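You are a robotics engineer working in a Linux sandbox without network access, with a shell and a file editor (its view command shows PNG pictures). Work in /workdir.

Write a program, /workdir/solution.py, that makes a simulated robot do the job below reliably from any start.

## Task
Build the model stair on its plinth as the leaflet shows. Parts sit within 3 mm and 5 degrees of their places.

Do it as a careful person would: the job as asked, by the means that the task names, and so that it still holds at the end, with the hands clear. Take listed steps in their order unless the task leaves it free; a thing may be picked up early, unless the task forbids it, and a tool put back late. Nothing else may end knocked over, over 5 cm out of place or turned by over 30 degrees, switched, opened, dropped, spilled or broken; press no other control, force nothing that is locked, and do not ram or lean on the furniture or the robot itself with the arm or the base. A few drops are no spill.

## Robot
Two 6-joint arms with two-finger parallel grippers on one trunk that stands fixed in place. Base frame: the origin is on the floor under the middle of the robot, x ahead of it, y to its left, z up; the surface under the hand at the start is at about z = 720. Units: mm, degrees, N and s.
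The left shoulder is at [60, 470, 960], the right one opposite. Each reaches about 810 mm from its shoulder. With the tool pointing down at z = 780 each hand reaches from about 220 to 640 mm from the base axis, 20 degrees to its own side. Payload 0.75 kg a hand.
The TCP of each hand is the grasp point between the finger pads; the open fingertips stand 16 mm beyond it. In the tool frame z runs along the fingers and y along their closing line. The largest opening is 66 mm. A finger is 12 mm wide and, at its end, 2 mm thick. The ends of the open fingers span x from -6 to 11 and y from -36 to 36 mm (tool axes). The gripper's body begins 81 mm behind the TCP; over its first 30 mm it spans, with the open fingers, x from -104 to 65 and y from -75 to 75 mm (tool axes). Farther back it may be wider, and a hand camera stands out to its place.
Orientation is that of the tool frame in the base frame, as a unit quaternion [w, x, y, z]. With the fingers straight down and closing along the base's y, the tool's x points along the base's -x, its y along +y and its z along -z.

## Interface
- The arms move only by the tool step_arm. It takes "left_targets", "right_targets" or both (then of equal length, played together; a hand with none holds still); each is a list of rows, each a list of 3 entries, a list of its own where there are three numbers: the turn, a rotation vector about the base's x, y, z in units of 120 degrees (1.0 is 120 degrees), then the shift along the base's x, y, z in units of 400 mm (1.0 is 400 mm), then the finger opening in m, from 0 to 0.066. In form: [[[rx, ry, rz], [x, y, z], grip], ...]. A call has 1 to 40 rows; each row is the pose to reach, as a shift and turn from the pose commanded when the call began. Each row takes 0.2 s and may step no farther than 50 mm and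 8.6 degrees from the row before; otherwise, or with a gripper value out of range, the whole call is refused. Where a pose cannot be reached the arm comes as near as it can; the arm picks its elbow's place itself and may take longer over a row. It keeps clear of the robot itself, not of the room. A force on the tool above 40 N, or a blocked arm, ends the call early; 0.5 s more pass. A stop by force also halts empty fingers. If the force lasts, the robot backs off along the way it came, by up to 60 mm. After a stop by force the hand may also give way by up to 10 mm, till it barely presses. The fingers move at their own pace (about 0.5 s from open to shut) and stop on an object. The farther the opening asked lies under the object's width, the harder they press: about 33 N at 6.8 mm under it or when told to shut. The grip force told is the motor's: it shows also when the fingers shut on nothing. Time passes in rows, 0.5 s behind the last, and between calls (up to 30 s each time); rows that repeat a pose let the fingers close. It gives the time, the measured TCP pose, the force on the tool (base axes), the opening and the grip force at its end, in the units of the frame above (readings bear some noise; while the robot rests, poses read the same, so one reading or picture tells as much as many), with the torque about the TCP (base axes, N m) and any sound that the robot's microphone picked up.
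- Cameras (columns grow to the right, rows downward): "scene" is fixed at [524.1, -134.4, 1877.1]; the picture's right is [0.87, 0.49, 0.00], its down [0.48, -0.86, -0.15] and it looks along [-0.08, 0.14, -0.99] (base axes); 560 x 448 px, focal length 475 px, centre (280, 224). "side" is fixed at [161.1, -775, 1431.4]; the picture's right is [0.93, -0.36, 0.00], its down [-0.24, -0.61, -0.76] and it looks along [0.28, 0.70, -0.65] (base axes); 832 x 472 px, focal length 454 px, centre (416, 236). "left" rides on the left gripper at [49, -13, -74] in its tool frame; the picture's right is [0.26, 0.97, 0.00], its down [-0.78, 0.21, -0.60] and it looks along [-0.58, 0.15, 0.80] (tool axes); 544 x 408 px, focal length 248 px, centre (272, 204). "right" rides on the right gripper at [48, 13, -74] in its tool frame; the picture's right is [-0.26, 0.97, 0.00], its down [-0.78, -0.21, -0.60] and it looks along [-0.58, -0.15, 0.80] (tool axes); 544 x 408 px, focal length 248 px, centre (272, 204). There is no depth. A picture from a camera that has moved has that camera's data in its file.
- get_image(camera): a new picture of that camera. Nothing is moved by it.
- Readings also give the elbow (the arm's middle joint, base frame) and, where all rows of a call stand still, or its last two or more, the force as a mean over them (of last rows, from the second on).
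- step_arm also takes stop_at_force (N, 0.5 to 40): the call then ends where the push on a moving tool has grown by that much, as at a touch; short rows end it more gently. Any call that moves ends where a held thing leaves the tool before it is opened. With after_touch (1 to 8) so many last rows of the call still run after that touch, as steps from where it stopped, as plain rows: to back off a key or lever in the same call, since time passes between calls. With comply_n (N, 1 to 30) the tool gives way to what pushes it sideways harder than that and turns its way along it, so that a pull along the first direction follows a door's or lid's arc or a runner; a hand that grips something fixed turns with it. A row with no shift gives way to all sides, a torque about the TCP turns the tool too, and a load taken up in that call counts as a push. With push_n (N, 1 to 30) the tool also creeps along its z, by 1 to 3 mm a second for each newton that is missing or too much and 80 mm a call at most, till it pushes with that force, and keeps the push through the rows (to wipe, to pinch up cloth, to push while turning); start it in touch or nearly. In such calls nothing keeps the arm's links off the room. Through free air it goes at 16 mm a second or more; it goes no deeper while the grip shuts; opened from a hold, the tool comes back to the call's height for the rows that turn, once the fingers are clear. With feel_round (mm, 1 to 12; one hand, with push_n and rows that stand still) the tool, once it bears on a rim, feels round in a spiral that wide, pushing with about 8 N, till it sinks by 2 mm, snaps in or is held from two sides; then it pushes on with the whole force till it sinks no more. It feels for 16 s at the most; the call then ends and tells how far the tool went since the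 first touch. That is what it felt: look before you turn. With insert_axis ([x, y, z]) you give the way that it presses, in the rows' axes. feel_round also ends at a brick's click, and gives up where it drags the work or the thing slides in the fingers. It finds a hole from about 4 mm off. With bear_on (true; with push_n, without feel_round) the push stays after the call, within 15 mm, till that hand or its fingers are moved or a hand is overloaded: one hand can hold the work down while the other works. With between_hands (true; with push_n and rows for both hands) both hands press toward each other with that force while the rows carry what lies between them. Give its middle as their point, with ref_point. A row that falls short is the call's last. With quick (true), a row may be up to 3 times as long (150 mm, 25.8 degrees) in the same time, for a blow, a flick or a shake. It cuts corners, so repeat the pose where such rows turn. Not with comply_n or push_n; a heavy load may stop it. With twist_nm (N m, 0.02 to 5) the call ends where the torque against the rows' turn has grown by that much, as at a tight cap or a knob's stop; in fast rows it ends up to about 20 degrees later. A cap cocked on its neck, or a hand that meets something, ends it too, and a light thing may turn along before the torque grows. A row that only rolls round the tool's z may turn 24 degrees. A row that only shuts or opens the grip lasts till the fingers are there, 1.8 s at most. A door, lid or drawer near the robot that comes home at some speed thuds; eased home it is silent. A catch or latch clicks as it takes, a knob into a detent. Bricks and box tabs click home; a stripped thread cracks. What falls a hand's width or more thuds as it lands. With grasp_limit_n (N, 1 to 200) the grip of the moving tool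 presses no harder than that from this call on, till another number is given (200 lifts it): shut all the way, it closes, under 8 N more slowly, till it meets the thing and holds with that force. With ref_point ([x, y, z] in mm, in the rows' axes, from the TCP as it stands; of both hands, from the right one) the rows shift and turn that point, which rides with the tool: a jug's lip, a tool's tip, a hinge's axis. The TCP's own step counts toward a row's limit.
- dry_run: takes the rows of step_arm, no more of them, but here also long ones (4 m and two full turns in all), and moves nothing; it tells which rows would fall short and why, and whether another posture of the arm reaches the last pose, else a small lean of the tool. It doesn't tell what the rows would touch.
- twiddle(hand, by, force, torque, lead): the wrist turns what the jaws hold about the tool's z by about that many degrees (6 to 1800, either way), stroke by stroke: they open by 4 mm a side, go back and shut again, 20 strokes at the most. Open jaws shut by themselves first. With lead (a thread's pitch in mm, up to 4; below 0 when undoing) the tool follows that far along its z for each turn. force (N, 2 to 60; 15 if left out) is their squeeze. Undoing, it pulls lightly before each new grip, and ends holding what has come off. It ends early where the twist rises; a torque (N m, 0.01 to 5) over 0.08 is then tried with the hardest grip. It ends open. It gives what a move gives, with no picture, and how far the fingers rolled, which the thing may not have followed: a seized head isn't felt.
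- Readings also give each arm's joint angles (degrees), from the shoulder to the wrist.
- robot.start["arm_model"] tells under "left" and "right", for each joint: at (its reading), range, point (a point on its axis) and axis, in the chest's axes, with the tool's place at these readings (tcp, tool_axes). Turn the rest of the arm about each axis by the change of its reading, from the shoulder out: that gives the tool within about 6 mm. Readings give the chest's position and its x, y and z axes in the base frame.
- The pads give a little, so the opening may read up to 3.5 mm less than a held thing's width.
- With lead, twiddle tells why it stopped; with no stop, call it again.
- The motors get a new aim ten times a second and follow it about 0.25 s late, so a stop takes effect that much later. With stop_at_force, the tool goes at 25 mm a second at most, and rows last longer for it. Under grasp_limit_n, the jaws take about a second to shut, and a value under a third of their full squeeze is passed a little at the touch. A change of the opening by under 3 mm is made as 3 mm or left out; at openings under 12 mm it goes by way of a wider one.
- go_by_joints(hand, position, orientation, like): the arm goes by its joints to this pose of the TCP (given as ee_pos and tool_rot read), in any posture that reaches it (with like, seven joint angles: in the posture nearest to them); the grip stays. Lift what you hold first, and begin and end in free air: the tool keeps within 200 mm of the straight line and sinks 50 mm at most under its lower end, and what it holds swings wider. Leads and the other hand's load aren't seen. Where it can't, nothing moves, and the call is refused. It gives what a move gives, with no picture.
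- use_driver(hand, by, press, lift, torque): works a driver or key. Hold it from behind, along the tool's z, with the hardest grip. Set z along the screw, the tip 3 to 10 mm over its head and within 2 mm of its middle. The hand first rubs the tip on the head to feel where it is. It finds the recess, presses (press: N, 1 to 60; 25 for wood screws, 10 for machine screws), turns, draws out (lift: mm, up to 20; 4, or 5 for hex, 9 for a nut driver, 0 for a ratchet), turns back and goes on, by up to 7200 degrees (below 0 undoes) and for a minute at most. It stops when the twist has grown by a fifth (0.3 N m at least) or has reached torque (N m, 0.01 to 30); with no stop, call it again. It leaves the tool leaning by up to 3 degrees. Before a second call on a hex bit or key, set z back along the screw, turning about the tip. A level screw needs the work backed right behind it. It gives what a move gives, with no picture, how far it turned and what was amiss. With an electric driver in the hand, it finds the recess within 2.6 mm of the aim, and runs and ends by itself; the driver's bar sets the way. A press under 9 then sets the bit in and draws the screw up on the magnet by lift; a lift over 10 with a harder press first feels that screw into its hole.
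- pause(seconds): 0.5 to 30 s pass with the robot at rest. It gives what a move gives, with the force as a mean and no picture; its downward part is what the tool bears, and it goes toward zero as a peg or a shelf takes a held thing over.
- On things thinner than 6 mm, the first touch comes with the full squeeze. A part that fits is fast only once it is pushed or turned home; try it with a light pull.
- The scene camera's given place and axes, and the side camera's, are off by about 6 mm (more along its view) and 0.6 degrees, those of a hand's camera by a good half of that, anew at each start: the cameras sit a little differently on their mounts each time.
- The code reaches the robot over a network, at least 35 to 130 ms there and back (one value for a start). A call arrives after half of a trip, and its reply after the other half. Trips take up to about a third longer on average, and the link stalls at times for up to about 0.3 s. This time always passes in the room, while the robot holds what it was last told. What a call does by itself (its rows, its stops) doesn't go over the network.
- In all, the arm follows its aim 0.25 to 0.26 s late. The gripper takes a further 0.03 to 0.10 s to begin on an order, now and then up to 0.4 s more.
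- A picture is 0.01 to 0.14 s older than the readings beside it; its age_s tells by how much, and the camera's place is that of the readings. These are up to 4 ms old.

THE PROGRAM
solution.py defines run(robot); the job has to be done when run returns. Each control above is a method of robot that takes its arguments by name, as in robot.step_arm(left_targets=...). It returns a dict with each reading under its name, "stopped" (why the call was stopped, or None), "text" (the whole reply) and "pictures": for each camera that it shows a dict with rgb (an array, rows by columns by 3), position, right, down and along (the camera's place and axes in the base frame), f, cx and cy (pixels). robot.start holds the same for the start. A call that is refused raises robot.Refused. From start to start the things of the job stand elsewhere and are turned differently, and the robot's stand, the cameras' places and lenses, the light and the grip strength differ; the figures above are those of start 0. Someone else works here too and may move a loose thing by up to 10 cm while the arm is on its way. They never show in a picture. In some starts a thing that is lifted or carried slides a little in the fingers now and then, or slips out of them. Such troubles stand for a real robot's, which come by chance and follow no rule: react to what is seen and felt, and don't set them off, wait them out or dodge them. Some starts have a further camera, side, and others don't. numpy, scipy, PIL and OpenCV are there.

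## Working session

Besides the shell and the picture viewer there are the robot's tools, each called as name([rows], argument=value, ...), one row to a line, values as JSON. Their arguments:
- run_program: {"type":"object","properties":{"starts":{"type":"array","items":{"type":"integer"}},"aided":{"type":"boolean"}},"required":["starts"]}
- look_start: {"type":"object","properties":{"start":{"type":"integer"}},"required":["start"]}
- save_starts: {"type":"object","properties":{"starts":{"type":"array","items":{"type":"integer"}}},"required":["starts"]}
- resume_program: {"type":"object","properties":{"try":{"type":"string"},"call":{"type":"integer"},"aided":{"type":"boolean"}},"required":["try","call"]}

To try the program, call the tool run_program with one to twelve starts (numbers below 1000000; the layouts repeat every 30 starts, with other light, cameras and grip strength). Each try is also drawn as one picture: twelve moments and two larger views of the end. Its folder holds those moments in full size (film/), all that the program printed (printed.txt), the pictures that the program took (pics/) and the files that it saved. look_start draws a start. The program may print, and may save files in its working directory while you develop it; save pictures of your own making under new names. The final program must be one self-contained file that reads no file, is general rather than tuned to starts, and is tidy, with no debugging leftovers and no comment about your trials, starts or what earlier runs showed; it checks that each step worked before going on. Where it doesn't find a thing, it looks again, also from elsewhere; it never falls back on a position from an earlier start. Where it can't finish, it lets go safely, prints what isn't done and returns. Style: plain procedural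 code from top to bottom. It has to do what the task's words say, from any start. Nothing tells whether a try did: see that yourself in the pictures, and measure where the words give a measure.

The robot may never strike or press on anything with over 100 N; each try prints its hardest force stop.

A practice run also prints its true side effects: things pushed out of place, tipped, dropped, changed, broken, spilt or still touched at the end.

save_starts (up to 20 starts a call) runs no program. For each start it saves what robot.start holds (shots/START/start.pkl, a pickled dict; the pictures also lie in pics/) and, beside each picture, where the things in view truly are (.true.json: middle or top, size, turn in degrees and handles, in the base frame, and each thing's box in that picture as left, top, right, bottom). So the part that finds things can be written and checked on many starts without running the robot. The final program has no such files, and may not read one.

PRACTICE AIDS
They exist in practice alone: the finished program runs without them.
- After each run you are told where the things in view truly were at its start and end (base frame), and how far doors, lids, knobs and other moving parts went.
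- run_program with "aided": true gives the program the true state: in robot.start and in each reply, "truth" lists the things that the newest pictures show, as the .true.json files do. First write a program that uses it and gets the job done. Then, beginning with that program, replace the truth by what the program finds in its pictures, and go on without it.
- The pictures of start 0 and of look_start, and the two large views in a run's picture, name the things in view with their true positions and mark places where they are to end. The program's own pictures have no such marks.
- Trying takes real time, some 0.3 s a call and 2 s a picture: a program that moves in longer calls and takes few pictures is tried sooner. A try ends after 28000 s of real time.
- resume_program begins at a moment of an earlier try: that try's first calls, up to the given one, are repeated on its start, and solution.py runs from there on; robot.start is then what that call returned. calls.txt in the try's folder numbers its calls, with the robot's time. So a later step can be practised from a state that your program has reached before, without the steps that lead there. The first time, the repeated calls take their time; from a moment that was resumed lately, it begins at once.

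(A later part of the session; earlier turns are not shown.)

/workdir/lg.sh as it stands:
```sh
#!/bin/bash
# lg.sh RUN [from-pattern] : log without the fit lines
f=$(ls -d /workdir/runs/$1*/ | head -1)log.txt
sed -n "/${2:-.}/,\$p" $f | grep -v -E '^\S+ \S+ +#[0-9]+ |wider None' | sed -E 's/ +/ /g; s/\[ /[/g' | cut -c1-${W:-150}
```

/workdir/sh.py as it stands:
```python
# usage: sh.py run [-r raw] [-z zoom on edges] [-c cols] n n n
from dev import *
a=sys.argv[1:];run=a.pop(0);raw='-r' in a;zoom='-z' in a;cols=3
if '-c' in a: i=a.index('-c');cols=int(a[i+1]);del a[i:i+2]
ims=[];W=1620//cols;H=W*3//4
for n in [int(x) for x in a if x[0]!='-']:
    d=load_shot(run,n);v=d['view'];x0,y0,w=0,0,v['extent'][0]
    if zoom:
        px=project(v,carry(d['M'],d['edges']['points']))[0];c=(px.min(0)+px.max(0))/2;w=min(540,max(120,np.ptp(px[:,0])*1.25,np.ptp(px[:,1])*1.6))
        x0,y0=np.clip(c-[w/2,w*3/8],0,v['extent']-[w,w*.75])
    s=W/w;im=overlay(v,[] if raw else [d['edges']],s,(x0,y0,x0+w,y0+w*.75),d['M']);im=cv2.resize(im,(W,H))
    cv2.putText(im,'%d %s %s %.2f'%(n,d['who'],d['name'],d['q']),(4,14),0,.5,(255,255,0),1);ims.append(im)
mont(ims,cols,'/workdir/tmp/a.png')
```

```bash
cd /workdir && cat f.sh; cat sm.py; ls runs | tail -12; for r in runs/033* runs/034*; do echo $r; sed -n '/STATE tread 4/,/STATE short/p' $r/log.txt | grep -E "PLAN|PUT|SET" | cut -c1-200; done
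```

```text
#!/bin/bash
# f.sh RUN from to
W=${W:-150} /workdir/lg.sh $1 "STATE $2" | grep -v -E "${X:-travel|seen|closed|sweep|wider|in hand}" | sed "/STATE ${3:-xx}/q" | sed 's/^\[\([0-9]*\) [0-9|]*\]/\1/; s/ F \[.*//'
import sys,glob,re
for pat in sys.argv[1:]:
  for d in sorted(glob.glob('/workdir/runs/%s*/'%pat)):
    out=[];cur=['survey',0,0,0,0,''];L=open(d+'log.txt').read().splitlines()
    for l in L:
        m=re.match(r'\[(\d+) (\d+)\|(\d+)\] (.*)',l)
        if not m: continue
        c,t=int(m[1]),m[4]
        if t.startswith(('STATE','FINISHED')):
            out.append('%s %d/%d/%d%s'%(cur[0],c-cur[1],cur[2],cur[3],cur[5]))
            cur=[''.join(w[0] if not w.isdigit() else w for w in t.split(' call')[0].split()[1:]),c,0,0,0,'']
        if t.startswith('  lower'): cur[2]+=1
        if t.startswith('PLAN'): cur[3]+=1
        for k,ch in (('LOST','L'),('STOPPED','F'),('SET DOWN','D'),('EARLY','E'),('scene','s'),('sweep','w'),('PUT','.')):
            if t.startswith(k): cur[5]+=ch
    print(d.split('/')[-2],L[-1][:60]);print('   ',' | '.join(o.rstrip('.') if o.count('.')==1 and o.endswith('.') else o for o in out))
030_start8
031_start0
031_start3
032_start0
033_start1
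033_start6
034_start0
034_start11
034_start14
034_start4
034_start5
034_start7
runs/033_start1
[557 996|496] PLAN tread 4 0 0 13.66 left at [55.  1. -0.] dir [-0.  0. -1.] cl [0. 1. 0.] -> right at [-57.   1.  -0.] dir [ 0.6  0.  -0.8] cl [-0. -1. -0.]
[568 1016|503] PLAN tread 4 0.12 0 12.75 left at [55.  1. -1.] dir [-0. -0. -1.] cl [-0.  1. -0.] -> right at [-57.   1.  -0.] dir [ 0.6  0.  -0.8] cl [-0. -1. -0.]
[582 1042|514] PLAN tread 4 0.25 0 6.71 right at [-58.   1.  -1.] dir [ 0.6  0.  -0.8] cl [ 0. -1. -0.]
[604 1082|535] PUT tread 4 0.68 [-1.53  2.61  3.83 -8.5   0.58 -0.1 ]
[607 1093|538] PUT tread 4 0.63 [ -1.11   2.58   3.   -12.36  -0.39   0.22]
[609 1102|542] PUT tread 4 0.68 [ -1.59   2.82   3.58 -11.61   0.04   0.4 ]
[609 1102|542] PLAN tread 4 1.25 0 8.47 left at [-57.   1.  -0.] dir [ 0.6  0.  -0.8] cl [-0. -1. -0.]
[622 1131|553] PLAN tread 4 1.38 0 9.2 left at [-58.   1.  -3.] dir [ 0.6  0.  -0.8] cl [ 0. -1.  0.]
[650 1167|580] PUT tread 4 0.79 [ 0.43  0.18 -0.2  -0.89  0.23 -0.56]
runs/033_start6
[542 1074|540] PLAN tread 4 0 0 13.73 left at [55.  1. -0.] dir [-0.  0. -1.] cl [0. 1. 0.] -> right at [-57.   1.  -0.] dir [ 0.6  0.  -0.8] cl [-0. -1. -0.]
[553 1095|548] PLAN tread 4 0.12 0 12.73 left at [55.  1. -0.] dir [-0.  0. -1.] cl [0. 1. 0.] -> right at [-57.   1.  -0.] dir [ 0.6  0.  -0.8] cl [-0. -1. -0.]
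[565 1121|560] PLAN tread 4 0.25 0 4.27 right at [-59.   1.   0.] dir [ 0.6  0.  -0.8] cl [ 0. -1. -0.]
[586 1154|578] PUT tread 4 0.77 [-0.37 -0.23  0.35  0.59  0.19  0.13]
runs/034_start0
[461 955|578] PLAN tread 4 0 0 14.14 left at [57.  1. -0.] dir [-0.6  0.  -0.8] cl [0. 1. 0.] -> right at [-57.   1.  -0.] dir [ 0.6  0.  -0.8] cl [-0. -1. -0.]
[472 976|587] PLAN tread 4 0.12 0 12.66 left at [59.  1. -1.] dir [-0.6 -0.  -0.8] cl [-0.  1.  0.] -> right at [-57.   1.  -0.] dir [ 0.6  0.  -0.8] cl [-0. -1. -0.]
[484 1001|600] PLAN tread 4 0.25 0 5.93 right at [-57.   1.   0.] dir [ 0.6  0.  -0.8] cl [ 0. -1. -0.]
[541 1082|664] PUT tread 4 0.78 [ 1.45  1.19  3.07 -7.4   0.29 -0.85]
[544 1091|667] PUT tread 4 0.62 [ 2.12  2.54  2.75 -6.37 -0.34 -0.65]
[547 1104|672] PUT tread 4 0.68 [ 1.35  3.01  3.18 -5.25  0.46 -0.2 ]
[547 1104|673] PLAN tread 4 1.25 0 9.82 left at [-57.   1.   2.] dir [ 0.3  0.  -0.9] cl [-0. -1. -0.]
[562 1138|688] PLAN tread 4 1.38 0 4.86 left at [-57.   1.   1.] dir [ 0.3  0.  -0.9] cl [-0. -1. -0.]
[584 1168|711] PUT tread 4 0.83 [-0.18  0.61  0.42 -0.58  0.16 -0.01]
runs/034_start11
[491 916|587] PLAN tread 4 0 0 13.65 left at [57.  1. -0.] dir [-0.3  0.  -0.9] cl [-0. -1.  0.] -> right at [-57.   1.  -0.] dir [ 0.6  0.  -0.8] cl [-0. -1. -0.]
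[505 945|598] PLAN tread 4 0.12 0 12.66 left at [58.  1. -0.] dir [-0.3 -0.  -0.9] cl [ 0. -1. -0.] -> right at [-57.   1.  -0.] dir [ 0.6  0.  -0.8] cl [-0. -1. -0.]
[519 974|613] PLAN tread 4 0.25 0 4.82 right at [-57.   1.   0.] dir [ 0.6  0.  -0.8] cl [ 0. -1. -0.]
[615 1090|720] PLAN tread 4 1.25 0 5.33 right at [-57.   1.  -0.] dir [ 0.6  0.  -0.8] cl [ 0. -1. -0.]
[638 1123|744] PUT tread 4 0.76 [ 0.35 -0.22  0.33  0.74  0.   -0.88]
runs/034_start14
[658 1192|739] PLAN tread 4 0 0 13.65 left at [57.  1. -0.] dir [-0.2  0.  -1. ] cl [0. 1. 0.] -> right at [-57.   1.  -0.] dir [ 0.6  0.  -0.8] cl [-0. -1. -0.]
[668 1210|747] PLAN tread 4 0.12 0 12.66 left at [58.  1.  0.] dir [-0.2 -0.  -1. ] cl [-0.  1. -0.] -> right at [-57.   1.  -0.] dir [ 0.6  0.  -0.8] cl [-0. -1. -0.]
[681 1234|761] PLAN tread 4 0.25 0 4.27 right at [-58.   1.   0.] dir [ 0.6  0.  -0.8] cl [ 0. -1. -0.]
[715 1292|803] PUT tread 4 0.71 [ 0.01  0.06  0.44  0.9  -0.01 -0.99]
runs/034_start4
[469 898|539] PLAN tread 4 0 0 13.66 left at [55.  1. -0.] dir [-0.  0. -1.] cl [0. 1. 0.] -> right at [-57.   1.  -0.] dir [ 0.6  0.  -0.8] cl [-0. -1. -0.]
[480 917|548] PLAN tread 4 0.12 0 12.65 left at [56.  1. -1.] dir [-0. -0. -1.] cl [-0.  1. -0.] -> right at [-57.   1.  -0.] dir [ 0.6  0.  -0.8] cl [-0. -1. -0.]
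[493 944|562] PLAN tread 4 0.25 0 5.87 right at [-58.   1.  -1.] dir [ 0.6 -0.  -0.8] cl [-0. -1. -0.]
[533 995|597] PUT tread 4 0.79 [-0.4   0.18  0.19  0.08  0.19 -0.1 ]
runs/034_start5
[592 1134|708] PLAN tread 4 0 0 13.79 left at [58.  1. -0.] dir [ 0.3  0.  -0.9] cl [0. 1. 0.] -> right at [-57.   1.  -0.] dir [ 0.6  0.  -0.8] cl [-0. -1. -0.]
[607 1162|719] PLAN tread 4 0.12 0 12.76 left at [58.  1.  0.] dir [ 0.3  0.  -0.9] cl [-0.  1. -0.] -> right at [-57.   1.  -0.] dir [ 0.6  0.  -0.8] cl [-0. -1. -0.]
[624 1196|736] PLAN tread 4 0.25 0 5.14 right at [-58.   1.  -1.] dir [ 0.6  0.  -0.8] cl [-0. -1. -0.]
[657 1245|778] PUT tread 4 0.73 [-0.3   0.28  0.43  0.71  0.1  -0.89]
runs/034_start7
[520 1033|602] PLAN tread 4 0 0 13.87 left at [57.  1. -0.] dir [-0.6  0.  -0.8] cl [0. 1. 0.] -> right at [-57.   1.  -0.] dir [ 0.6  0.  -0.8] cl [-0. -1. -0.]
[530 1050|610] PLAN tread 4 0.12 0 12.74 left at [58.  1. -0.] dir [-0.6  0.  -0.8] cl [ 0.  1. -0.] -> right at [-57.   1.  -0.] dir [ 0.6  0.  -0.8] cl [-0. -1. -0.]
[545 1079|626] PLAN tread 4 0.25 0 4.89 right at [-57.   1.   0.] dir [ 0.6  0.  -0.8] cl [ 0. -1. -0.]
[618 1176|703] PLAN tread 4 1.25 0 4.85 right at [-57.   2.   0.] dir [ 0.7  0.  -0.8] cl [ 0. -1. -0.]
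[701 1283|784] PLAN tread 4 2.25 0 5.44 right at [-57.   2.  -0.] dir [ 0.7  0.  -0.7] cl [ 0. -1. -0.]
[781 1380|862] PLAN tread 4 3.25 0 4.88 right at [-57.   1.  -0.] dir [ 0.6  0.  -0.8] cl [ 0. -1. -0.]
[781 1380|862] SET DOWN tread 4 (array([-188.72,   23.41,   39.98]), array([-51.28,  14.33, 139.89]))
[797 1448|896] PLAN tread 4 4.25 0 11.79 right at [-55.   1.   2.] dir [ 0.2  0.  -1. ] cl [0. 1. 0.]
[808 1470|905] PLAN tread 4 4.38 0 7.94 right at [-56.   1.   0.] dir [ 0.2 -0.  -1. ] cl [ 0.  1. -0.]
[833 1509|931] PUT tread 4 0.62 [ 2.61  1.53  4.2  -8.01  0.21 -0.33]
[836 1524|936] PUT tread 4 0.74 [  2.74   1.38   4.31 -12.11  -0.14  -0.18]
[838 1530|938] PUT tread 4 0.8 [ 2.75  1.8   4.1  -8.19 -0.36 -0.04]
[838 1530|939] PLAN tread 4 5.38 0 11.42 right at [-57.   1.   2.] dir [ 0.2  0.  -1. ] cl [0. 1. 0.]
[851 1550|948] PLAN tread 4 5.5 0 4.27 right at [-57.   1.   2.] dir [ 0.2  0.  -1. ] cl [-0.  1.  0.]
[870 1576|966] PUT tread 4 0.68 [-0.16 -0.13  0.21  0.05  0.02 -0.19]
```

```bash
cd /workdir && python3 sm.py 033 034; ./f.sh '034_start0' "tall" "spindle 1" | grep -v '#' | cut -c1-130 | head -60
```

```text
033_start1 [1040 1897|985] FINISHED []
    survey 27/0/0 | ps 33/2/2 | bs 50/2/3 | r1 40/5/2 | r2 42/6/2 | r3 45/7/2 | r4 47/7/2 | t1 144/27/3 | t2 68/2/4 | t3 58/5/3 | t4 96/7/5.... | sp 51/3/3 | tp 33/2/2 | s1 38/3/2 | s2 75/12/2 | s3 33/2/2 | s4 40/3/2 | h 52/7/2 | lc 33/2/2 | uc 35/1/2
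033_start6 [944 1920|965] FINISHED []
    survey 25/0/0 | ps 34/3/2 | bs 49/3/3 | r1 39/5/2 | r2 36/4/2 | r3 36/4/2 | r4 51/8/2 | t1 39/4/2 | t2 64/3/4 | t3 166/21/6 | t4 47/2/3 | sp 53/3/3 | tp 37/4/2 | s1 36/3/2 | s2 44/5/2 | s3 35/3/2 | s4 37/3/2 | h 47/6/2 | lc 31/1/2 | uc 38/1/2
034_start0 [1132 2218|1379] FINISHED []
    survey 25/0/0 | ps 32/2/2 | bs 49/2/3 | r1 39/4/2 | r2 40/5/2 | r3 42/5/2 | r4 43/6/2 | t1 69/3/4 | t2 65/2/4 | t3 54/3/3 | t4 126/12/5.... | sp 55/3/4 | tp 211/35/5 | s1 36/3/2 | s2 35/3/2 | s3 39/4/2 | s4 40/4/2 | h 51/7/2 | lc 46/1/3 | uc 35/1/2
034_start11 [984 1810|1161] FINISHED []
    survey 25/0/0 | ps 32/2/2 | bs 104/19/2 | r1 41/5/2 | r2 38/4/2 | r3 36/3/2 | r4 53/4/3 | t1 49/3/3 | t2 53/3/3 | t3 57/5/3 | t4 150/24/4 | sp 40/5/2 | tp 33/3/2 | s1 36/4/2 | s2 34/3/2 | s3 38/4/2 | s4 38/3/2 | h 58/6/3 | lc 31/1/2 | uc 38/2/2
034_start14 [1896 3364|2605] FINISHED ['lower cap', 'upper cap']
    survey 27/0/0 | ps 48/2/3 | bs 83/2/5 | r1 91/17/2 | r2 176/27/5 | r3 66/11/2 | r4 38/4/2 | t1 36/3/2 | t2 41/4/2 | t3 49/2/3 | t4 60/6/3 | sp 48/2/3 | tp 40/3/2 | s1 89/13/3 | s2 62/6/3 | s3 41/5/2 | s4 46/6/2 | h 193/32/6.... | lc 662/117/13DDD
034_start4 [913 1733|1038] FINISHED []
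    survey 24/0/0 | ps 32/2/2 | bs 32/2/2 | r1 59/9/2 | r2 75/11/3 | r3 64/7/3 | r4 60/5/3 | t1 37/3/2 | t2 35/3/2 | t3 48/2/3 | t4 67/6/3 | sp 52/3/3 | tp 35/3/2 | s1 39/4/2 | s2 36/4/2 | s3 40/4/2 | s4 33/3/2 | h 63/6/3 | lc 43/1/2sw | uc 39/3/2
034_start5 [1263 2462|1569] FINISHED ['handrail', 'lower cap', 'upper c
    survey 24/0/0 | ps 33/3/2 | bs 45/6/2 | r1 47/7/2 | r2 63/6/3 | r3 62/5/3 | r4 59/4/3 | t1 100/8/4 | t2 85/6/3 | t3 71/4/3 | t4 68/6/3 | sp 35/2/2 | tp 36/4/2 | s1 34/2/2 | s2 37/3/2 | s3 38/3/2 | s4 45/4/2 | h 381/68/10...Ds
034_start7 [1232 2323|1413] FINISHED []
    survey 26/0/0 | ps 39/4/2 | bs 33/3/2 | r1 40/5/2 | r2 89/10/4 | r3 65/5/3 | r4 61/5/3 | t1 51/4/2 | t2 63/4/3 | t3 50/2/3 | t4 353/52/10Ds.... | sp 41/3/2 | tp 35/2/2.. | s1 33/3/2 | s2 34/3/2 | s3 45/6/2 | s4 36/3/2 | h 69/7/3 | lc 34/1/2 | uc 35/1/2
639 STATE tall post call 639
639 PLAN tall post 0 0 0.19 right at [2. 0. 64.] dir [0.8 0. -0.6] cl [0. -1. 0.]
652 PLAN tall post 0.12 0 0.02 right at [2. -0. 64.] dir [0.8 0. -0.6] cl [0. -1. -0.]
653 posts [1.15 1.23 1.46 1.06 1.62 1.57 1.4 1.44 1.78 1.43 1.45 1.34 1.98 1.62]
657 at 0.57 [-1.67 1.54 43.09 0.14 0.21 0.58]
660 at 0.58 [-0.01 -0.36 25.62 -0.2 0.08 0.24]
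664 lower 0 13.54 0.56 h 17.38 off [0.43 -0.02 17.38 -0.33 0.23 0.68]
667 lower 0 9.38 0.55 h 17.7 off [0.95 -0.01 17.69 -0.37 0.85 0.76]
670 lower 1 9.7 0.58 h 17.49 off [0.9 0.15 17.49 -0.6 0.84 0.53]
673 lower 2 9.49 0.57 h 17.69 off [1.35 -0.76 17.69 -0.09 1.24 0.22]
676 lower 3 9.69 0.58 h 17.5 off [1.44 -0.52 17.5 -0.2 1.4 -0.01]
679 at 0.59 [0.09 -0.72 27.48 -0.51 0.01 0.15]
682 at 0.59 [0.1 -0.66 27.68 -0.31 0.01 0.05]
686 lower 0 12.45 0.56 h 17.64 off [0.58 0.01 17.64 -0.49 0.64 0.25]
689 lower 1 9.64 0.6 h 17.94 off [1.22 -0.32 17.93 -0.6 1.13 0.45]
692 lower 2 9.94 0.6 h 18.16 off [1.41 -0.73 18.16 0.12 1.62 0.37]
695 lower 3 10.16 0.59 h 18.4 off [1.54 -0.68 18.39 -0.02 1.72 0.18]
698 at 0.59 [0.52 -0.84 30.35 0.06 -0.1 -0.1 ]
701 at 0.58 [0.59 -0.65 26.92 -0.19 -0.09 0.05]
705 lower 0 11.59 0.57 h 18.83 off [0.91 -0.32 18.83 -0.5 0.87 0.13]
708 lower 1 10.83 0.57 h 19.0 off [1. -0.18 19. -0.66 1.05 0.13]
711 lower 2 11.0 0.59 h 19.32 off [1.9 -0.8 19.32 -0.23 1.75 -0.11]
714 lower 3 11.32 0.58 h 19.24 off [1.62 -1.03 19.24 -0.23 1.58 -0.34]
717 at 0.58 [0.85 -0.47 29.69 -0.18 0.27 -0.19]
720 at 0.56 [0.71 -0.25 25.18 -0.64 0.24 -0.11]
724 lower 0 12.48 0.55 h 19.45 off [0.46 -0.22 19.45 -0.14 -0.05 -0.01]
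727 lower 1 11.45 0.56 h 19.6 off [0.79 -0.4 19.6 -0.38 -0.05 0.13]
730 lower 2 11.6 0.56 h 19.94 off [0.98 -1.05 19.94 0.66 0.6 -0.33]
733 lower 3 11.94 0.55 h 20.09 off [1.32 -0.82 20.09 0.07 0.86 -0.21]
735 PLAN tall post 1.12 0 0.02 right at [3. 0. 61.] dir [1. -0. -0.2] cl [-0. -1. -0.]
737 posts [1.26 1.39 1.1 1.26 1.47 1.28 1.48 1.15 1.25 1.23 1.12 1.37 1.57 1.73]
740 at 0.6 [-0.7 1.93 42.27 0.3 0.39 0.11]
743 at 0.54 [0.86 2.74 36.15 0.36 -0.81 0.1 ]
747 lower 0 27.56 0.57 h 36.08 off [1.03 2.15 36.08 1.04 0.84 -0.13]
750 lower 1 28.08 0.57 h 35.97 off [0.07 3.08 35.97 0.17 -0.43 0.09]
753 lower 2 27.97 0.56 h 36.23 off [-0.54 1.84 36.23 0.44 0.46 0.12]
756 lower 3 28.23 0.57 h 36.3 off [-0.45 1.64 36.29 0.52 1.49 -0.1 ]
759 at 0.57 [-0.1 2.53 36.46 -0.25 -0.81 0.11]
762 at 0.56 [0.28 2.25 36.33 0.17 -0.99 0.26]
766 lower 0 27.69 0.59 h 36.44 off [0.42 2.06 36.43 0.84 1.38 0.08]
769 lower 1 28.44 0.59 h 36.23 off [-0.42 2.76 36.23 -0.03 0.28 0.1 ]
772 lower 2 28.23 0.6 h 36.07 off [0.06 1.92 36.06 0.95 1.03 -0.1 ]
775 lower 3 28.07 0.59 h 36.21 off [-0.26 1.18 36.2 -0.03 2. -0.21]
778 at 0.59 [0.11 1.31 36.16 0.03 -0.61 0.13]
781 at 0.58 [0.29 1.3 35.89 0.52 -0.69 0.04]
785 lower 0 27.41 0.6 h 36.06 off [-0.38 1.05 36.05 1.07 1.59 -0.03]
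788 lower 1 28.06 0.6 h 35.87 off [-1.21 1.7 35.87 0.04 0.22 0.09]
791 lower 2 27.87 0.6 h 35.81 off [-1.05 2.21 35.81 -0.36 0.09 0.01]
794 lower 3 27.81 0.6 h 35.96 off [-2.2 3.93 35.96 -1.25 -0.79 0.29]
797 at 0.6 [-2.26 3.7 35.93 -1.09 -0.66 0.2 ]
800 at 0.6 [-2.46 3.78 35.68 -0.93 -0.67 0.06]
804 lower 0 27.36 0.58 h 35.75 off [-2.8 5.78 35.74 -2.16 -0.71 -0.01]
807 lower 1 27.75 0.59 h 35.77 off [-2.93 6.12 35.76 -2.24 -0.83 0.16]
810 lower 2 27.77 0.58 h 35.3 off [-2.91 6.32 35.3 -0.14 -0.12 0.19]
813 lower 3 27.3 0.58 h 35.15 off [-3.42 7.97 35.14 -1.01 -0.5 0.47]
815 PLAN tall post 2.12 0 8.83 right at [4. 0. 60.] dir [1. -0. 0.1] cl [-0. -1. -0.] -> left at [0. 2. 111.] dir [0. 1. -0.2] cl 
828 PLAN tall post 2.25 0 0.99 left at [0. 1. 111.] dir [-0. 1. -0.2] cl [1. 0. 0.]
831 posts [1.25 1.22 1.28 1.09 1.1 1.23 1.2 1.37 1.3 1.16 1.11 1.3 1.31 1.03]
835 at 0.65 [1.13 2.25 35.52 0.52 0.18 0.19]
838 at 0.66 [0.53 0.87 25.99 -0.11 0.18 0.07]
```

```bash
cd /workdir && ./f.sh '034_start14' "riser 1" "riser 4" | grep -v '#' | cut -c1-130 | head -100
```

```text
158 STATE riser 1 call 158
158 PLAN riser 1 0 0 0.21 left at [0. 0. 7.] dir [0.3 0. -0.9] cl [0. 1. 0.]
171 PLAN riser 1 0.12 0 0.11 left at [-0. 0. 8.] dir [0.3 -0. -0.9] cl [0. 1. -0.]
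172 posts [2.85 1.68 1.89 1.97 1.93 1.79 1.88 1.9 1.97 1.82 1.88 1.95 1.92 1.98]
175 at 0.73 [2.11 5.55 52.2 0.39 0.18 0.39]
178 at 0.68 [-0.02 0.66 39.54 0.11 -0.26 -0.06]
182 lower 0 26.55 0.75 h 29.54 off [2.03 -0.52 29.08 -0.1 -0.66 -0.12]
185 lower 0 21.54 0.76 h 29.62 off [4.34 -1.36 28.49 -0.42 -1.63 -0.14]
188 lower 1 21.62 0.76 h 29.67 off [4.95 -1.55 29. -0.47 -0.98 -0.13]
191 lower 2 21.67 0.73 h 29.13 off [3.42 -1.74 27.89 -0.38 -1.79 0.14]
194 lower 3 21.13 0.72 h 28.93 off [3.42 -1.17 27.43 -0.29 -2.16 -0.28]
197 at 0.76 [0.72 0.01 43.94 -0.23 -0.78 -0.12]
200 at 0.72 [1.99 -1.14 41.91 -0.07 -0.6 -0.14]
204 lower 0 25.33 0.77 h 30.52 off [2.76 -2.01 30.04 -0.51 -0.69 -0.1 ]
207 lower 1 22.52 0.75 h 30.64 off [2.81 -1.22 30.21 -0.38 -0.61 -0.22]
210 lower 2 22.64 0.77 h 30.45 off [3.38 -1.79 29.49 -0.61 -1.37 -0.05]
213 lower 3 22.45 0.71 h 29.1 off [3.49 -1.94 27.73 -0.53 -1.99 0.07]
216 at 0.77 [-0.57 0.02 43.29 -0.23 -0.44 -0.01]
219 at 0.74 [-0.46 -0.21 42.55 -0.21 -0.28 -0.12]
223 lower 0 25.15 0.67 h 29.07 off [0.29 0.35 28.47 -0.05 -0.87 0.24]
226 lower 0 21.07 0.71 h 27.4 off [0.54 -0.38 26.72 -0.09 -0.98 0.2 ]
229 lower 1 19.4 0.66 h 25.13 off [0.33 -0.49 24.82 -0.14 -0.45 0.4 ]
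232 lower 2 17.13 0.74 h 21.72 off [0.42 -0.07 17.62 -0.38 -5.83 -0.65]
235 lower 0 13.72 0.7 h 16.18 off [0.68 -0.3 16.12 -0.17 -0.08 -0.05]
238 lower 0 8.18 0.84 h 13.63 off [0.72 -0.28 13.38 -0.08 -0.36 -0.02]
241 lower 1 5.63 0.88 h 4.81 off [-0.51 -0.25 4.8 -0.11 -0.01 -0.02]
244 lower 0 -2 0.88 h 1.52 off [-0.39 -0.28 1.4 0.03 0.18 -0.15]
249 PUT riser 1 1.03 [0.18 0.13 -0.48 -0.05 -0.04 -0.16]
249 STATE riser 2 call 249
249 PLAN riser 2 0 0 0.61 left at [0. 0. 7.] dir [0.3 0. -0.9] cl [-0. -1. -0.]
261 PLAN riser 2 0.12 0 0.31 left at [-1. -0. 7.] dir [0.3 -0. -0.9] cl [-0. -1. 0.]
262 posts [2.96 2.46 2.51 2.61 2.59 2.7 2.53 2.46 2.86 2.5 2.93 2.9 2.97 3.03]
265 at 0.79 [1. 2.51 48.23 0.23 0.19 0. ]
268 at 0.74 [1.81 -0.74 42.03 -0.13 -0.1 -0.11]
272 lower 0 26.55 0.76 h 30.41 off [2.26 -1.84 30.15 -0.28 -0.37 -0.24]
275 lower 0 22.41 0.8 h 29.86 off [2.76 -2.33 29.62 -0.45 -0.34 -0.31]
278 lower 1 21.86 0.78 h 29.87 off [2.64 -2.91 29.84 -0.49 -0.05 -0.36]
281 lower 2 21.87 0.84 h 29.16 off [1.51 -3.45 28.34 -0.52 -1.18 -0.3 ]
284 lower 3 21.16 0.79 h 31.2 off [3.2 -1.16 25.44 -0.19 -8.16 -0.13]
287 at 0.72 [-0.24 -3.63 45.59 -0.57 -0.57 -0.28]
290 at 0.74 [-0.58 -2.85 42.66 -0.22 0.01 -0.18]
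294 lower 0 28.42 0.8 h 31.91 off [0.79 -2.46 31.6 -0.45 -0.45 -0.06]
297 lower 0 23.91 0.84 h 29.58 off [1.8 -2.98 29.54 -0.68 -0.06 -0.26]
300 lower 1 21.58 0.83 h 29.69 off [2.86 -2.98 29.45 -0.87 -0.34 -0.04]
303 lower 2 21.69 0.86 h 29.1 off [2.68 -2.4 28.68 -0.74 -0.6 -0.2 ]
306 lower 3 21.1 0.86 h 28.89 off [2.58 -2.67 27.74 -0.52 -1.66 0. ]
309 at 0.73 [-0.36 -2. 45.61 -0.24 -0.54 -0.06]
312 at 0.68 [-0.2 -2.47 43.41 -0.42 -0.5 -0.13]
316 lower 0 23.18 0.8 h 30.34 off [2.02 -0.92 30.15 -0.41 -0.28 0.13]
319 lower 1 22.34 0.8 h 29.92 off [4. -1.24 29.56 -0.48 -0.52 0.16]
322 lower 2 21.92 0.81 h 29.32 off [3.3 -1.26 28.84 -0.7 -0.7 0.18]
325 lower 3 21.32 0.76 h 28.28 off [3.51 -0.86 27.07 -0.4 -1.75 0.02]
328 at 0.7 [0.62 -2.78 47.78 -0.5 -0.96 -0.11]
331 at 0.69 [0.37 -2.55 43.34 -0.18 -0.55 -0.08]
335 lower 0 29.4 0.82 h 29.93 off [1.43 -1.83 29.92 -0.15 -0.02 0.11]
338 lower 0 21.93 0.83 h 30.28 off [2.85 -2.59 29.98 -0.51 -0.43 -0.02]
341 lower 1 22.28 0.63 h 25.24 off [1.43 -3.38 24.46 -0.37 -1.12 -0.6 ]
344 lower 0 17.24 0.83 h 30.84 off [4.22 -4.14 24.02 -1.09 -9.63 0.59]
344 PLAN riser 2 1.12 0 13.23 left at [-2. -0. 5.] dir [0.1 -0. -1. ] cl [-0. -1. 0.] -> right at [-28. 0. -7.] dir [0. 0. 1.] cl 
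361 PLAN riser 2 1.25 0 6.21 right at [-29. -0. -6.] dir [-0. -0. 1.] cl [0. -1. -0.] -> left at [1. 0. 7.] dir [0.5 0. -0.9] cl [
376 PLAN riser 2 1.38 0 0.27 left at [-0. -0. 7.] dir [0.5 -0. -0.9] cl [-0. -1. 0.]
378 posts [2.61 2.37 2.75 2.66 2.46 2.35 2.51 2.5 2.78 2.71 2.88 2.85 2.37 2.74]
382 at 0.8 [-0.55 2.86 46.62 0.24 1.62 0.29]
385 at 0.87 [1.34 -1.33 41.47 0.02 -0.45 0.12]
389 lower 0 25.77 0.85 h 30.83 off [1.84 -1.96 30.5 -0.24 -0.47 0.02]
392 lower 1 22.83 0.82 h 30.09 off [3.83 -2.88 29.78 -0.64 -0.44 -0.04]
395 lower 2 22.09 0.84 h 29.5 off [3.46 -2.19 29.2 -0.51 -0.44 -0.12]
398 lower 3 21.5 0.84 h 28.91 off [2.44 -1.56 27.62 -0.52 -1.85 0.08]
401 at 0.84 [-0.41 -3.01 43.03 -0.22 -0.81 -0.3 ]
404 at 0.84 [-0.46 -2.61 42.31 -0.21 -0.49 -0.21]
408 lower 0 26.93 0.84 h 26.13 off [-1.72 0.31 26.04 -0.12 -0.13 0.09]
411 lower 0 18.13 0.86 h 18.85 off [-0.05 0.56 18.69 -0.1 -0.24 0.22]
414 lower 0 10.85 0.89 h 10.42 off [-1.02 0.66 10.33 0.06 -0.13 -0.01]
417 lower 0 2.42 0.91 h 3.56 off [0.25 0.25 3.36 0.21 -0.29 0.14]
420 lower 0 -2 0.91 h 1.25 off [1.46 0.04 1.12 -0.17 -0.2 0.06]
425 PUT riser 2 0.96 [0.05 -0.1 -0.37 0.69 0.08 0.04]
425 STATE riser 3 call 425
425 PLAN riser 3 0 0 2.22 left at [0. 0. 7.] dir [0.5 0. -0.9] cl [-0. -1. -0.]
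438 PLAN riser 3 0.12 0 0.71 left at [1. -0. 8.] dir [0.5 -0. -0.9] cl [-0. -1. 0.]
439 posts [2.72 2.97 2.75 2.79 2.61 2.71 2.44 2.3 2.17 2.28 2.48 2.81 3.02 2.94]
442 at 0.54 [-0.29 2.11 49.12 -0.03 -0.37 -0.07]
445 at 0.63 [0.69 -1.81 42.16 -0.04 0.5 -0.21]
449 lower 0 26.07 0.7 h 31.65 off [1.27 -1.28 31.23 -0.28 -0.61 0.2 ]
452 lower 1 23.65 0.69 h 29.62 off [1.79 -2.55 29.18 -0.49 -0.64 0.01]
455 lower 2 21.62 0.71 h 29.59 off [2.41 -3.07 28.99 -0.56 -0.87 0.06]
458 lower 3 21.59 0.63 h 29.24 off [0.36 -1.34 28.77 -0.25 -0.67 -0.04]
461 at 0.53 [-0.28 -1.65 45.37 -0.1 -0.24 -0.03]
464 at 0.63 [-0.58 -2.24 39.26 -0.09 0.14 -0.24]
468 lower 0 26.01 0.71 h 29.43 off [-1.39 -1.13 29.34 0.11 -0.13 -0.2 ]
471 lower 0 21.43 0.68 h 29.68 off [1.55 -1.78 29.14 -0.36 -0.78 -0.2 ]
474 lower 1 21.68 0.67 h 29.56 off [1.77 -2.1 28.92 -0.33 -0.92 -0.2 ]
477 lower 2 21.56 0.63 h 19.88 off [-0.92 0.19 19.78 -0.02 -0.15 0.19]
480 lower 0 11.88 0.66 h 14.74 off [-0.64 -0.19 14.59 -0. -0.23 -0.06]
483 lower 0 6.74 0.78 h 7.28 off [-0.71 -0.03 7.17 -0.11 0.16 0.17]
486 lower 0 -0.72 0.86 h 0.3 off [-0.63 -0.45 0.25 -0.28 -0.07 0.32]
491 PUT riser 3 0.91 [0.29 0.04 -0.43 0.73 0.01 -0.23]
491 STATE riser 4 call 491
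```

```bash
cd /workdir && cat tmp/j1.py; OMP_NUM_THREADS=1 python3 tmp/j1.py 034_start14 262 335 | cut -c1-220
```

```text
import sys;sys.path.insert(0,'/workdir/tmp')
from lag import *
run,a,b=sys.argv[1],int(sys.argv[2]),int(sys.argv[3])
for m in moves(run):
    if a<=m['c']<=b and m['held']:
        B=m['b'];T=links_of(m['q'])[2]
        h=np.sign(B[-2]-B[-1])*(np.abs(B[-2]-B[-1])>0.03)
        nominal=B[-1]-(aim_for(Z,m['q'],0)-m['q'])
        print(m['c'],len(B),'h',h.astype(int),'moved',m['q']-m['q0'],'q-nom',m['q']-nominal,'mm',gap(T,links_of(nominal)[2])[:3].round(1))
print(m['q'])
262 14 h [ 1  1 -1  1 -1  1] moved [-18.93  15.66 -44.17  -1.84  31.11 -10.52] q-nom [ 0.09  0.46 -0.84  0.08  0.26  0.22] mm [ 2.3 -0.2  0. ]
266 6 h [-1  1  1  1 -1 -1] moved [-0.19  0.54  0.41  0.27 -1.51 -0.54] q-nom [ 0.16  0.14 -0.29  0.16 -0.09  0.13] mm [2.3 0.8 0.5]
269 6 h [-1  1  1  1 -1 -1] moved [-0.15  0.22  1.02  0.15 -0.92 -0.41] q-nom [ 0.07  0.11 -0.31 -0.04  0.42  0.23] mm [0.4 0.9 0.2]
270 7 h [-1  1  1  1 -1 -1] moved [-0.    0.24  0.64  0.68 -1.79 -0.69] q-nom [ 0.07 -0.21 -0.09  0.48 -0.37 -0.13] mm [ 2.9 -0.1  3.6]
273 7 h [-1  1  1  1 -1 -1] moved [-0.11 -0.23  0.69  0.46 -0.98 -0.3 ] q-nom [ 0.08 -0.49 -0.25  0.36 -0.26  0.28] mm [ 3.5 -0.9  7.5]
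276 8 h [-1  1  1  1 -1 -1] moved [-0.18 -0.13  0.4   0.7  -0.55 -0.74] q-nom [ 0.03 -0.32 -0.69  0.33  0.15  0.19] mm [ 3.5 -1.5  8. ]
279 27 h [ 1  1 -1 -1  1  1] moved [-0.21 -0.39  1.27  0.53 -1.09 -0.65] q-nom [ 0.03 -0.29 -0.5  -0.13  0.13  0.48] mm [ 1.9 -1.6  6.1]
282 31 h [ 1  1 -1 -1  1  1] moved [ 0.21  0.75 -0.92 -0.51  1.02  0.29] q-nom [ 0.13  0.04 -0.67  0.04  0.45  0.15] mm [2.3 0.3 3.2]
285 18 h [ 1  1 -1 -1  1  1] moved [  1.6    4.39 -14.51  -7.98  14.72   6.81] q-nom [-0.04 -0.01 -0.24 -0.11 -0.23  0.17] mm [ 0.7 -1.8  1.7]
288 6 h [ 1  1 -1  0  1  0] moved [ 0.04  0.57 -0.61 -0.09  0.6   0.13] q-nom [-0.04  0.16 -0.6  -0.07  0.39  0.18] mm [ 0.1 -0.9  1.5]
291 6 h [ 1  1  1  1 -1 -1] moved [-0.01  0.42  0.5   0.24 -1.22 -0.29] q-nom [-0.04  0.35 -1.15 -0.01  0.53  0.16] mm [ 1.3 -1.6  2.6]
292 7 h [ 1 -1  1  1 -1 -1] moved [ 0.07 -0.37  1.54  0.09 -1.47 -0.35] q-nom [ 0.05 -0.17 -0.4   0.02 -0.01  0.01] mm [ 1.9 -0.9  4.3]
295 7 h [ 1  1  1  0 -1  0] moved [ 0.05  0.21  0.02  0.   -0.59  0.08] q-nom [ 0.09 -0.12 -0.85 -0.04  0.05  0.26] mm [ 3.2 -1.7  6.3]
298 8 h [-1 -1  1  1 -1 -1] moved [-0.13 -0.83  1.82  0.7  -1.73 -0.85] q-nom [ 0.11 -0.51 -0.42  0.05 -0.27 -0.04] mm [ 3.7 -1.6  8.5]
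301 30 h [ 1  1 -1  1  1  1] moved [-0.14 -0.43  1.07  0.62 -0.95 -0.28] q-nom [ 0.12 -0.28 -0.76  0.1  -0.    0.17] mm [ 3.9 -1.4  7.7]
304 34 h [-1  1 -1  1  1 -1] moved [-0.14 -0.07  0.45  0.45 -0.31 -0.48] q-nom [ 0.04 -0.18 -0.84  0.25  0.28  0.02] mm [ 3.2 -1.1  7.1]
307 8 h [ 1 -1 -1 -1  1  1] moved [ 0.09 -0.43 -2.83 -1.06  4.31  1.03] q-nom [-0.05 -0.09 -0.13  0.03  0.   -0.01] mm [ 0.3 -0.8  1.8]
310 6 h [ 1  1 -1 -1  1  1] moved [ 0.11  0.31 -0.19 -0.39 -0.17  0.41] q-nom [ 0.02 -0.14 -0.21 -0.19 -0.08  0.3 ] mm [ 0.8 -1.2  2.8]
313 7 h [ 1  1  0  0 -1  0] moved [-0.    1.06  0.26  0.36 -0.74 -0.2 ] q-nom [-0.02  0.3  -0.18  0.2  -0.16  0.18] mm [ 0.7 -0.2 -2. ]
314 7 h [ 1  1  1 -1 -1 -1] moved [ 0.12 -0.33  0.9   0.17 -1.27 -0.49] q-nom [ 0.01 -0.53 -0.3   0.28  0.06 -0.11] mm [ 2.4 -0.8  7.8]
317 7 h [-1  1  1  1 -1  0] moved [-0.01 -0.01  0.29  0.49 -1.01 -0.3 ] q-nom [ 0.09 -0.18 -0.97  0.37  0.04 -0.07] mm [ 4.7 -1.3  8.1]
320 29 h [-1 -1  1 -1 -1 -1] moved [-0.1  -0.63  1.47  0.3  -1.11 -0.42] q-nom [ 0.11 -0.41 -0.47  0.16 -0.1  -0.12] mm [ 3.5 -0.9  7.6]
323 32 h [-1 -1  1  1 -1 -1] moved [-0.07  0.05  0.37  0.32 -0.35 -0.03] q-nom [ 0.11 -0.23 -0.53  0.22 -0.03  0.06] mm [ 3.4 -0.6  5.9]
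326 9 h [ 1 -1 -1 -1  1  1] moved [ 0.02 -0.31 -3.66 -1.39  4.77  1.31] q-nom [-0.01 -0.15 -0.44 -0.12 -0.02  0.18] mm [ 1.3 -1.8  4.3]
329 6 h [ 1  1 -1 -1  1  1] moved [ 0.07  1.11 -1.41 -0.31  1.01  0.29] q-nom [-0.06  0.28 -1.01 -0.03  0.48  0.14] mm [ 1.  -1.6  2.7]
332 7 h [ 1  1  1 -1 -1  0] moved [ 0.02  0.7  -0.29 -0.16 -0.23 -0.01] q-nom [-0.1   0.33 -1.39  0.    0.81  0.11] mm [ 1.  -2.1  4.1]
333 7 h [ 1  1  1  0 -1 -1] moved [ 0.13  0.41  0.59  0.16 -1.06 -0.36] q-nom [ 0.07  0.26 -0.78  0.14  0.25 -0.13] mm [ 2.1 -0.2  1.8]
[ -0.77 -44.6  129.97   0.22  79.68  -0.89]
```

```bash
cd /workdir && OMP_NUM_THREADS=1 python3 tmp/j1.py 034_start0 653 765 | cut -c1-220; grep -n -E "^\[(664|733|747) " runs/034_start0/log.txt | cut -c1-200
```

```text
653 22 h [ 1  1 -1  1  1 -1] moved [ 26.96  31.33 -88.03  95.87  23.21 -91.43] q-nom [ 0.22 -0.14  0.23  0.1   0.16  0.23] mm [-2.4  0.9 -0.4]
658 8 h [-1  1  1 -1 -1  1] moved [-0.03  1.06  1.66 -2.11 -1.41  2.98] q-nom [ 0.07 -0.12  0.66 -0.29 -0.19  0.39] mm [-1.3 -0.7 -2.4]
661 6 h [ 1  1  1 -1 -1  1] moved [ 0.03  0.21  0.42 -0.57 -0.39  1.1 ] q-nom [ 0.03 -0.4   0.62 -0.12 -0.15  0.24] mm [-1.2 -0.9  0.6]
662 7 h [ 1  1  1 -1 -1  1] moved [ 0.06  0.46  0.21 -0.89 -0.37  0.43] q-nom [ 0.08 -0.37  0.3  -0.45  0.07 -0.26] mm [-0.5 -0.6  3. ]
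665 8 h [ 1  1  1 -1 -1  1] moved [ 0.21  0.1   0.47 -1.9  -0.28  1.82] q-nom [ 0.08 -0.63  0.21 -0.75  0.1  -0.29] mm [ 0.2 -0.5  7. ]
668 10 h [ 1  1  1 -1 -1  1] moved [ 0.38  0.15  0.5  -2.31  0.02  2.14] q-nom [ 0.06 -0.43 -0.3  -0.16  0.42 -0.97] mm [ 0.3 -0.1  6.9]
671 27 h [-1  1 -1  1 -1 -1] moved [ 0.14 -0.19  1.27 -2.66 -0.69  3.07] q-nom [-0.08 -0.64  0.15 -0.37  0.06 -0.35] mm [ 0.9 -1.3  6.8]
674 30 h [-1 -1  1 -1 -1  1] moved [ 0.37  0.02  1.31 -3.8  -0.47  3.57] q-nom [-0.08 -0.47  0.04 -0.72  0.11 -0.05] mm [ 1.6 -1.3  6.5]
677 7 h [ 1 -1  1 -1  1  1] moved [ 0.49 -0.81  0.26 -1.19  0.87  0.22] q-nom [ 0.01  0.14  0.29  0.07  0.1  -0.35] mm [-0.8 -1.  -3.6]
680 5 h [ 0 -1  1 -1 -1  1] moved [-0.03  0.01 -0.1   0.19  0.08 -0.09] q-nom [ 0.02 -0.18  0.3   0.14  0.17 -0.35] mm [-1.  -1.2 -0.4]
683 6 h [ 0  1  1 -1 -1  1] moved [ 0.12  0.59  0.4  -1.05 -0.17  1.3 ] q-nom [ 0.14 -0.1   0.25 -0.22  0.43 -0.15] mm [-1.3 -1.  -0.1]
684 7 h [-1  1  1 -1 -1  1] moved [-0.05  0.28  0.41 -1.14 -0.58  1.03] q-nom [ 0.13 -0.25 -0.07 -0.55  0.48 -0.47] mm [-0.  -0.3  4.4]
687 9 h [ 1  1  1 -1 -1  1] moved [ 0.12  0.13  0.78 -2.73 -0.45  2.41] q-nom [ 0.02 -0.4  -0.19 -0.65  0.27 -0.75] mm [ 1.2 -0.1  7.2]
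690 27 h [ 1 -1  1 -1  1  1] moved [ 0.11 -0.14  1.6  -3.84 -0.43  4.32] q-nom [-0.19 -0.55  0.13 -0.8  -0.06 -0.07] mm [ 2.2 -1.6  7. ]
693 30 h [-1 -1  1 -1 -1  1] moved [ 0.36  0.39  0.95 -4.18  0.37  3.89] q-nom [-0.22 -0.48  0.01 -0.7  -0.04 -0.17] mm [ 2.5 -1.4  6.9]
696 7 h [ 1 -1  1 -1  1  1] moved [ 0.59 -1.02  0.77 -2.06  1.11  1.51] q-nom [-0.02 -0.27  0.74 -0.51  0.    0.54] mm [-0.7 -2.  -0.7]
699 5 h [ 1  1  1 -1 -1  1] moved [ 0.01  0.37  0.1  -0.49 -0.07  0.26] q-nom [-0.02 -0.22  0.68 -0.5  -0.01  0.22] mm [-0.6 -1.7 -0.9]
702 6 h [ 1  1  1 -1 -1  1] moved [-0.01  0.79 -0.06 -0.57 -0.1   0.59] q-nom [-0.05 -0.06  0.33 -0.28  0.04 -0.38] mm [ 0.  -1.3 -0.8]
703 7 h [ 1  1  1 -1 -1  1] moved [ 0.03  0.31  0.02 -0.85  0.06  0.8 ] q-nom [-0.07 -0.58  0.21 -0.39  0.26 -0.9 ] mm [ 0.6 -1.7  6.1]
706 9 h [ 1  1  1 -1  1  1] moved [ 0.16  0.29  0.48 -2.41  0.35  2.18] q-nom [-0.08 -0.59  0.08 -0.39  0.29 -1.01] mm [ 1.  -1.5  7.1]
709 27 h [-1 -1  1 -1 -1  1] moved [ 0.04  0.41  0.66 -3.17  0.51  3.34] q-nom [-0.23 -0.47  0.06 -0.74  0.3  -0.39] mm [ 2.4 -2.5  6.8]
712 30 h [ 1  1 -1  1  1 -1] moved [ 0.32  0.58  0.63 -3.51  1.22  3.18] q-nom [-0.19 -0.45 -0.13 -0.22  0.52 -0.92] mm [ 2.  -2.6  6.9]
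715 7 h [ 1 -1  1 -1  1  1] moved [ 0.27 -0.95  0.65 -1.25  0.56  0.57] q-nom [-0.09  0.02  0.11  0.25  0.15 -0.53] mm [ 0.3 -1.8 -1.4]
718 6 h [ 1  1  1 -1  0  1] moved [ 0.05  0.55  0.08 -0.64  0.11  0.33] q-nom [-0.03  0.2   0.1   0.1   0.18 -0.76] mm [-0.  -1.2 -2.9]
721 6 h [ 0  1  1 -1 -1  1] moved [-0.03  0.45  0.19 -0.84 -0.08  0.98] q-nom [-0.08  0.03 -0.    0.08  0.05 -1.05] mm [ 0.5 -0.9 -0.4]
722 8 h [ 1  1  1 -1  1  1] moved [ 0.1   0.14  0.6  -1.33  0.34  1.9 ] q-nom [ 0.   -0.36 -0.01 -0.43  0.35 -0.62] mm [ 0.5 -0.5  5.5]
725 7 h [ 1  1  1 -1  0  1] moved [ 0.05  0.24  0.29 -1.51  0.36  1.15] q-nom [-0.02 -0.41  0.06 -0.85  0.31 -0.57] mm [ 0.7 -0.2  6.5]
728 24 h [ 1 -1  1  1  1  1] moved [-0.09  0.18  0.04 -0.61  0.5   1.7 ] q-nom [-0.19 -0.51 -0.05 -0.18  0.28 -0.04] mm [ 1.7 -2.   6.7]
731 26 h [-1 -1  1 -1 -1  1] moved [ 0.06  0.54  0.11 -2.1   0.64  1.17] q-nom [-0.23 -0.36 -0.14 -0.56  0.16 -0.4 ] mm [ 2.3 -1.2  6.4]
734 7 h [ 1 -1  1 -1  1 -1] moved [ 0.19 -0.72  0.24 -0.29  0.36 -0.44] q-nom [-0.15  0.13  0.31 -0.05 -0.14 -0.19] mm [ 0.5 -1.6 -3.5]
735 6 h [ 1 -1 -1  1  0 -1] moved [ 0.16 -1.39 -0.42  1.35  0.03 -1.55] q-nom [ 0.03 -0.06  0.19  0.24  0.08  0.09] mm [-0.6 -0.8 -1.1]
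737 5 h [-1  0  1 -1 -1 -1] moved [-0.05  0.06  0.12 -0.35 -0.35 -0.1 ] q-nom [ 0.03  0.04  0.12 -0.21 -0.16  0.24] mm [-0.4  0.8 -1. ]
741 8 h [-1  1  1 -1  1  1] moved [ 0.11  1.24  0.04 -2.2   0.96  2.25] q-nom [ 0.17 -0.43 -0.21 -0.51  0.39 -0.09] mm [-0.5  1.5  8. ]
744 8 h [-1  1  1 -1 -1  1] moved [-0.16  0.23  0.25 -1.47  0.15  1.24] q-nom [ 0.03 -1.08 -0.11 -1.44  0.39  0.26] mm [ 0.8  1.5 16.6]
745 8 h [ 0  1  0  1 -1 -1] moved [-0.07 -0.13 -0.16  0.83 -0.26 -0.53] q-nom [-0.03 -0.56 -0.13 -1.37  0.35  0.9 ] mm [ 1.2  1.  11. ]
748 8 h [ 1  1  1 -1  1  1] moved [ 0.39  0.58  0.22 -2.06  1.31  0.95] q-nom [ 0.25 -0.55 -0.39 -0.62  0.46 -0.14] mm [-0.8  2.7 10.8]
751 25 h [ 1 -1  1 -1  1 -1] moved [-0.13 -0.13  0.51 -0.74 -0.02  0.85] q-nom [ 0.12 -0.81  0.08 -0.86  0.26  0.35] mm [-0.6  1.4 10.9]
754 26 h [-1 -1  1 -1 -1  1] moved [-0.07  0.42 -0.03 -1.2   0.59  1.21] q-nom [ 0.   -0.77 -0.08 -0.6   0.11  0.4 ] mm [ 0.4  0.9 10.6]
757 7 h [ 1  1  1 -1  1  1] moved [ 0.38  0.92  0.11 -2.61  1.89  1.43] q-nom [ 0.31 -0.41 -0.26 -0.66  0.65 -0.36] mm [-1.6  2.6  9. ]
760 7 h [-1  1  1  1 -1  1] moved [-0.06  0.11 -0.01 -0.27  0.17  0.63] q-nom [ 0.22 -0.71 -0.13 -0.91  0.61  0.04] mm [-1.1  2.1 11.9]
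763 8 h [-1  1  1  1 -1  1] moved [-0.19  0.37 -0.17 -0.84  0.26  0.9 ] q-nom [ 0.03 -1.31 -0.19 -1.53  0.61  0.17] mm [ 0.6  1.9 20.4]
764 8 h [ 0  1  1  1 -1 -1] moved [-0.08 -0.08 -0.29  0.84 -0.29 -0.64] q-nom [-0.02 -0.71 -0.39 -1.32  0.67  0.61] mm [ 1.2  1.2 14.7]
[ -0.09 -44.86 129.49  -0.01  80.31   0.15]
780:[664 1347|813]    #408 right tall post n 82 q 0.71 x [ 0.31 -0.09  0.05  0.16  0.47  0.1 ] sd [0.2  0.12 0.75 0.19 0.29 0.44]
781:[664 1347|813]    #409 left tall post n 205 q 0.5 x [-0.09 -0.1  -0.14 -0.1   0.26  0.22] sd [0.25 0.46 0.69 0.23 0.17 0.44]
782:[664 1347|813]   lower 0 13.54 0.56 h 17.38 off [ 0.43 -0.02 17.38 -0.33  0.23  0.68] F [2.1, 2.0, 0.5]
874:[733 1446|889]    #464 right tall post n 99 q 0.6 x [0.01 0.11 0.11 0.28 0.66 0.04] sd [0.43 0.16 0.87 0.19 0.5  0.48]
875:[733 1446|889]    #465 left tall post n 207 q 0.52 x [ 0.83 -0.04  0.24 -0.28  1.08 -0.09] sd [0.3  0.58 0.68 0.27 0.21 0.48]
876:[733 1446|889]   lower 3 11.94 0.55 h 20.09 off [ 1.32 -0.82 20.09  0.07  0.86 -0.21] F [3.4, 7.2, 2.7]
896:[747 1471|906]    #474 right tall post n 105 q 0.67 x [-0.13  0.15  0.18  0.69  1.03  0.12] sd [0.41 0.12 0.82 0.16 0.53 0.47]
897:[747 1471|906]    #475 left tall post n 219 q 0.48 x [ 0.95 -0.04  0.17 -0.21  1.05 -0.26] sd [0.29 0.46 0.72 0.22 0.21 0.46]
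898:[747 1471|906]   lower 0 27.56 0.57 h 36.08 off [ 1.03  2.15 36.08  1.04  0.84 -0.13] F [3.9, 4.3, 0.9]
```

```bash
cd /workdir && OMP_NUM_THREADS=1 python3 sh.py 034_start0 -r -c 2 408 409 474 475
```

```text
(no output)
```

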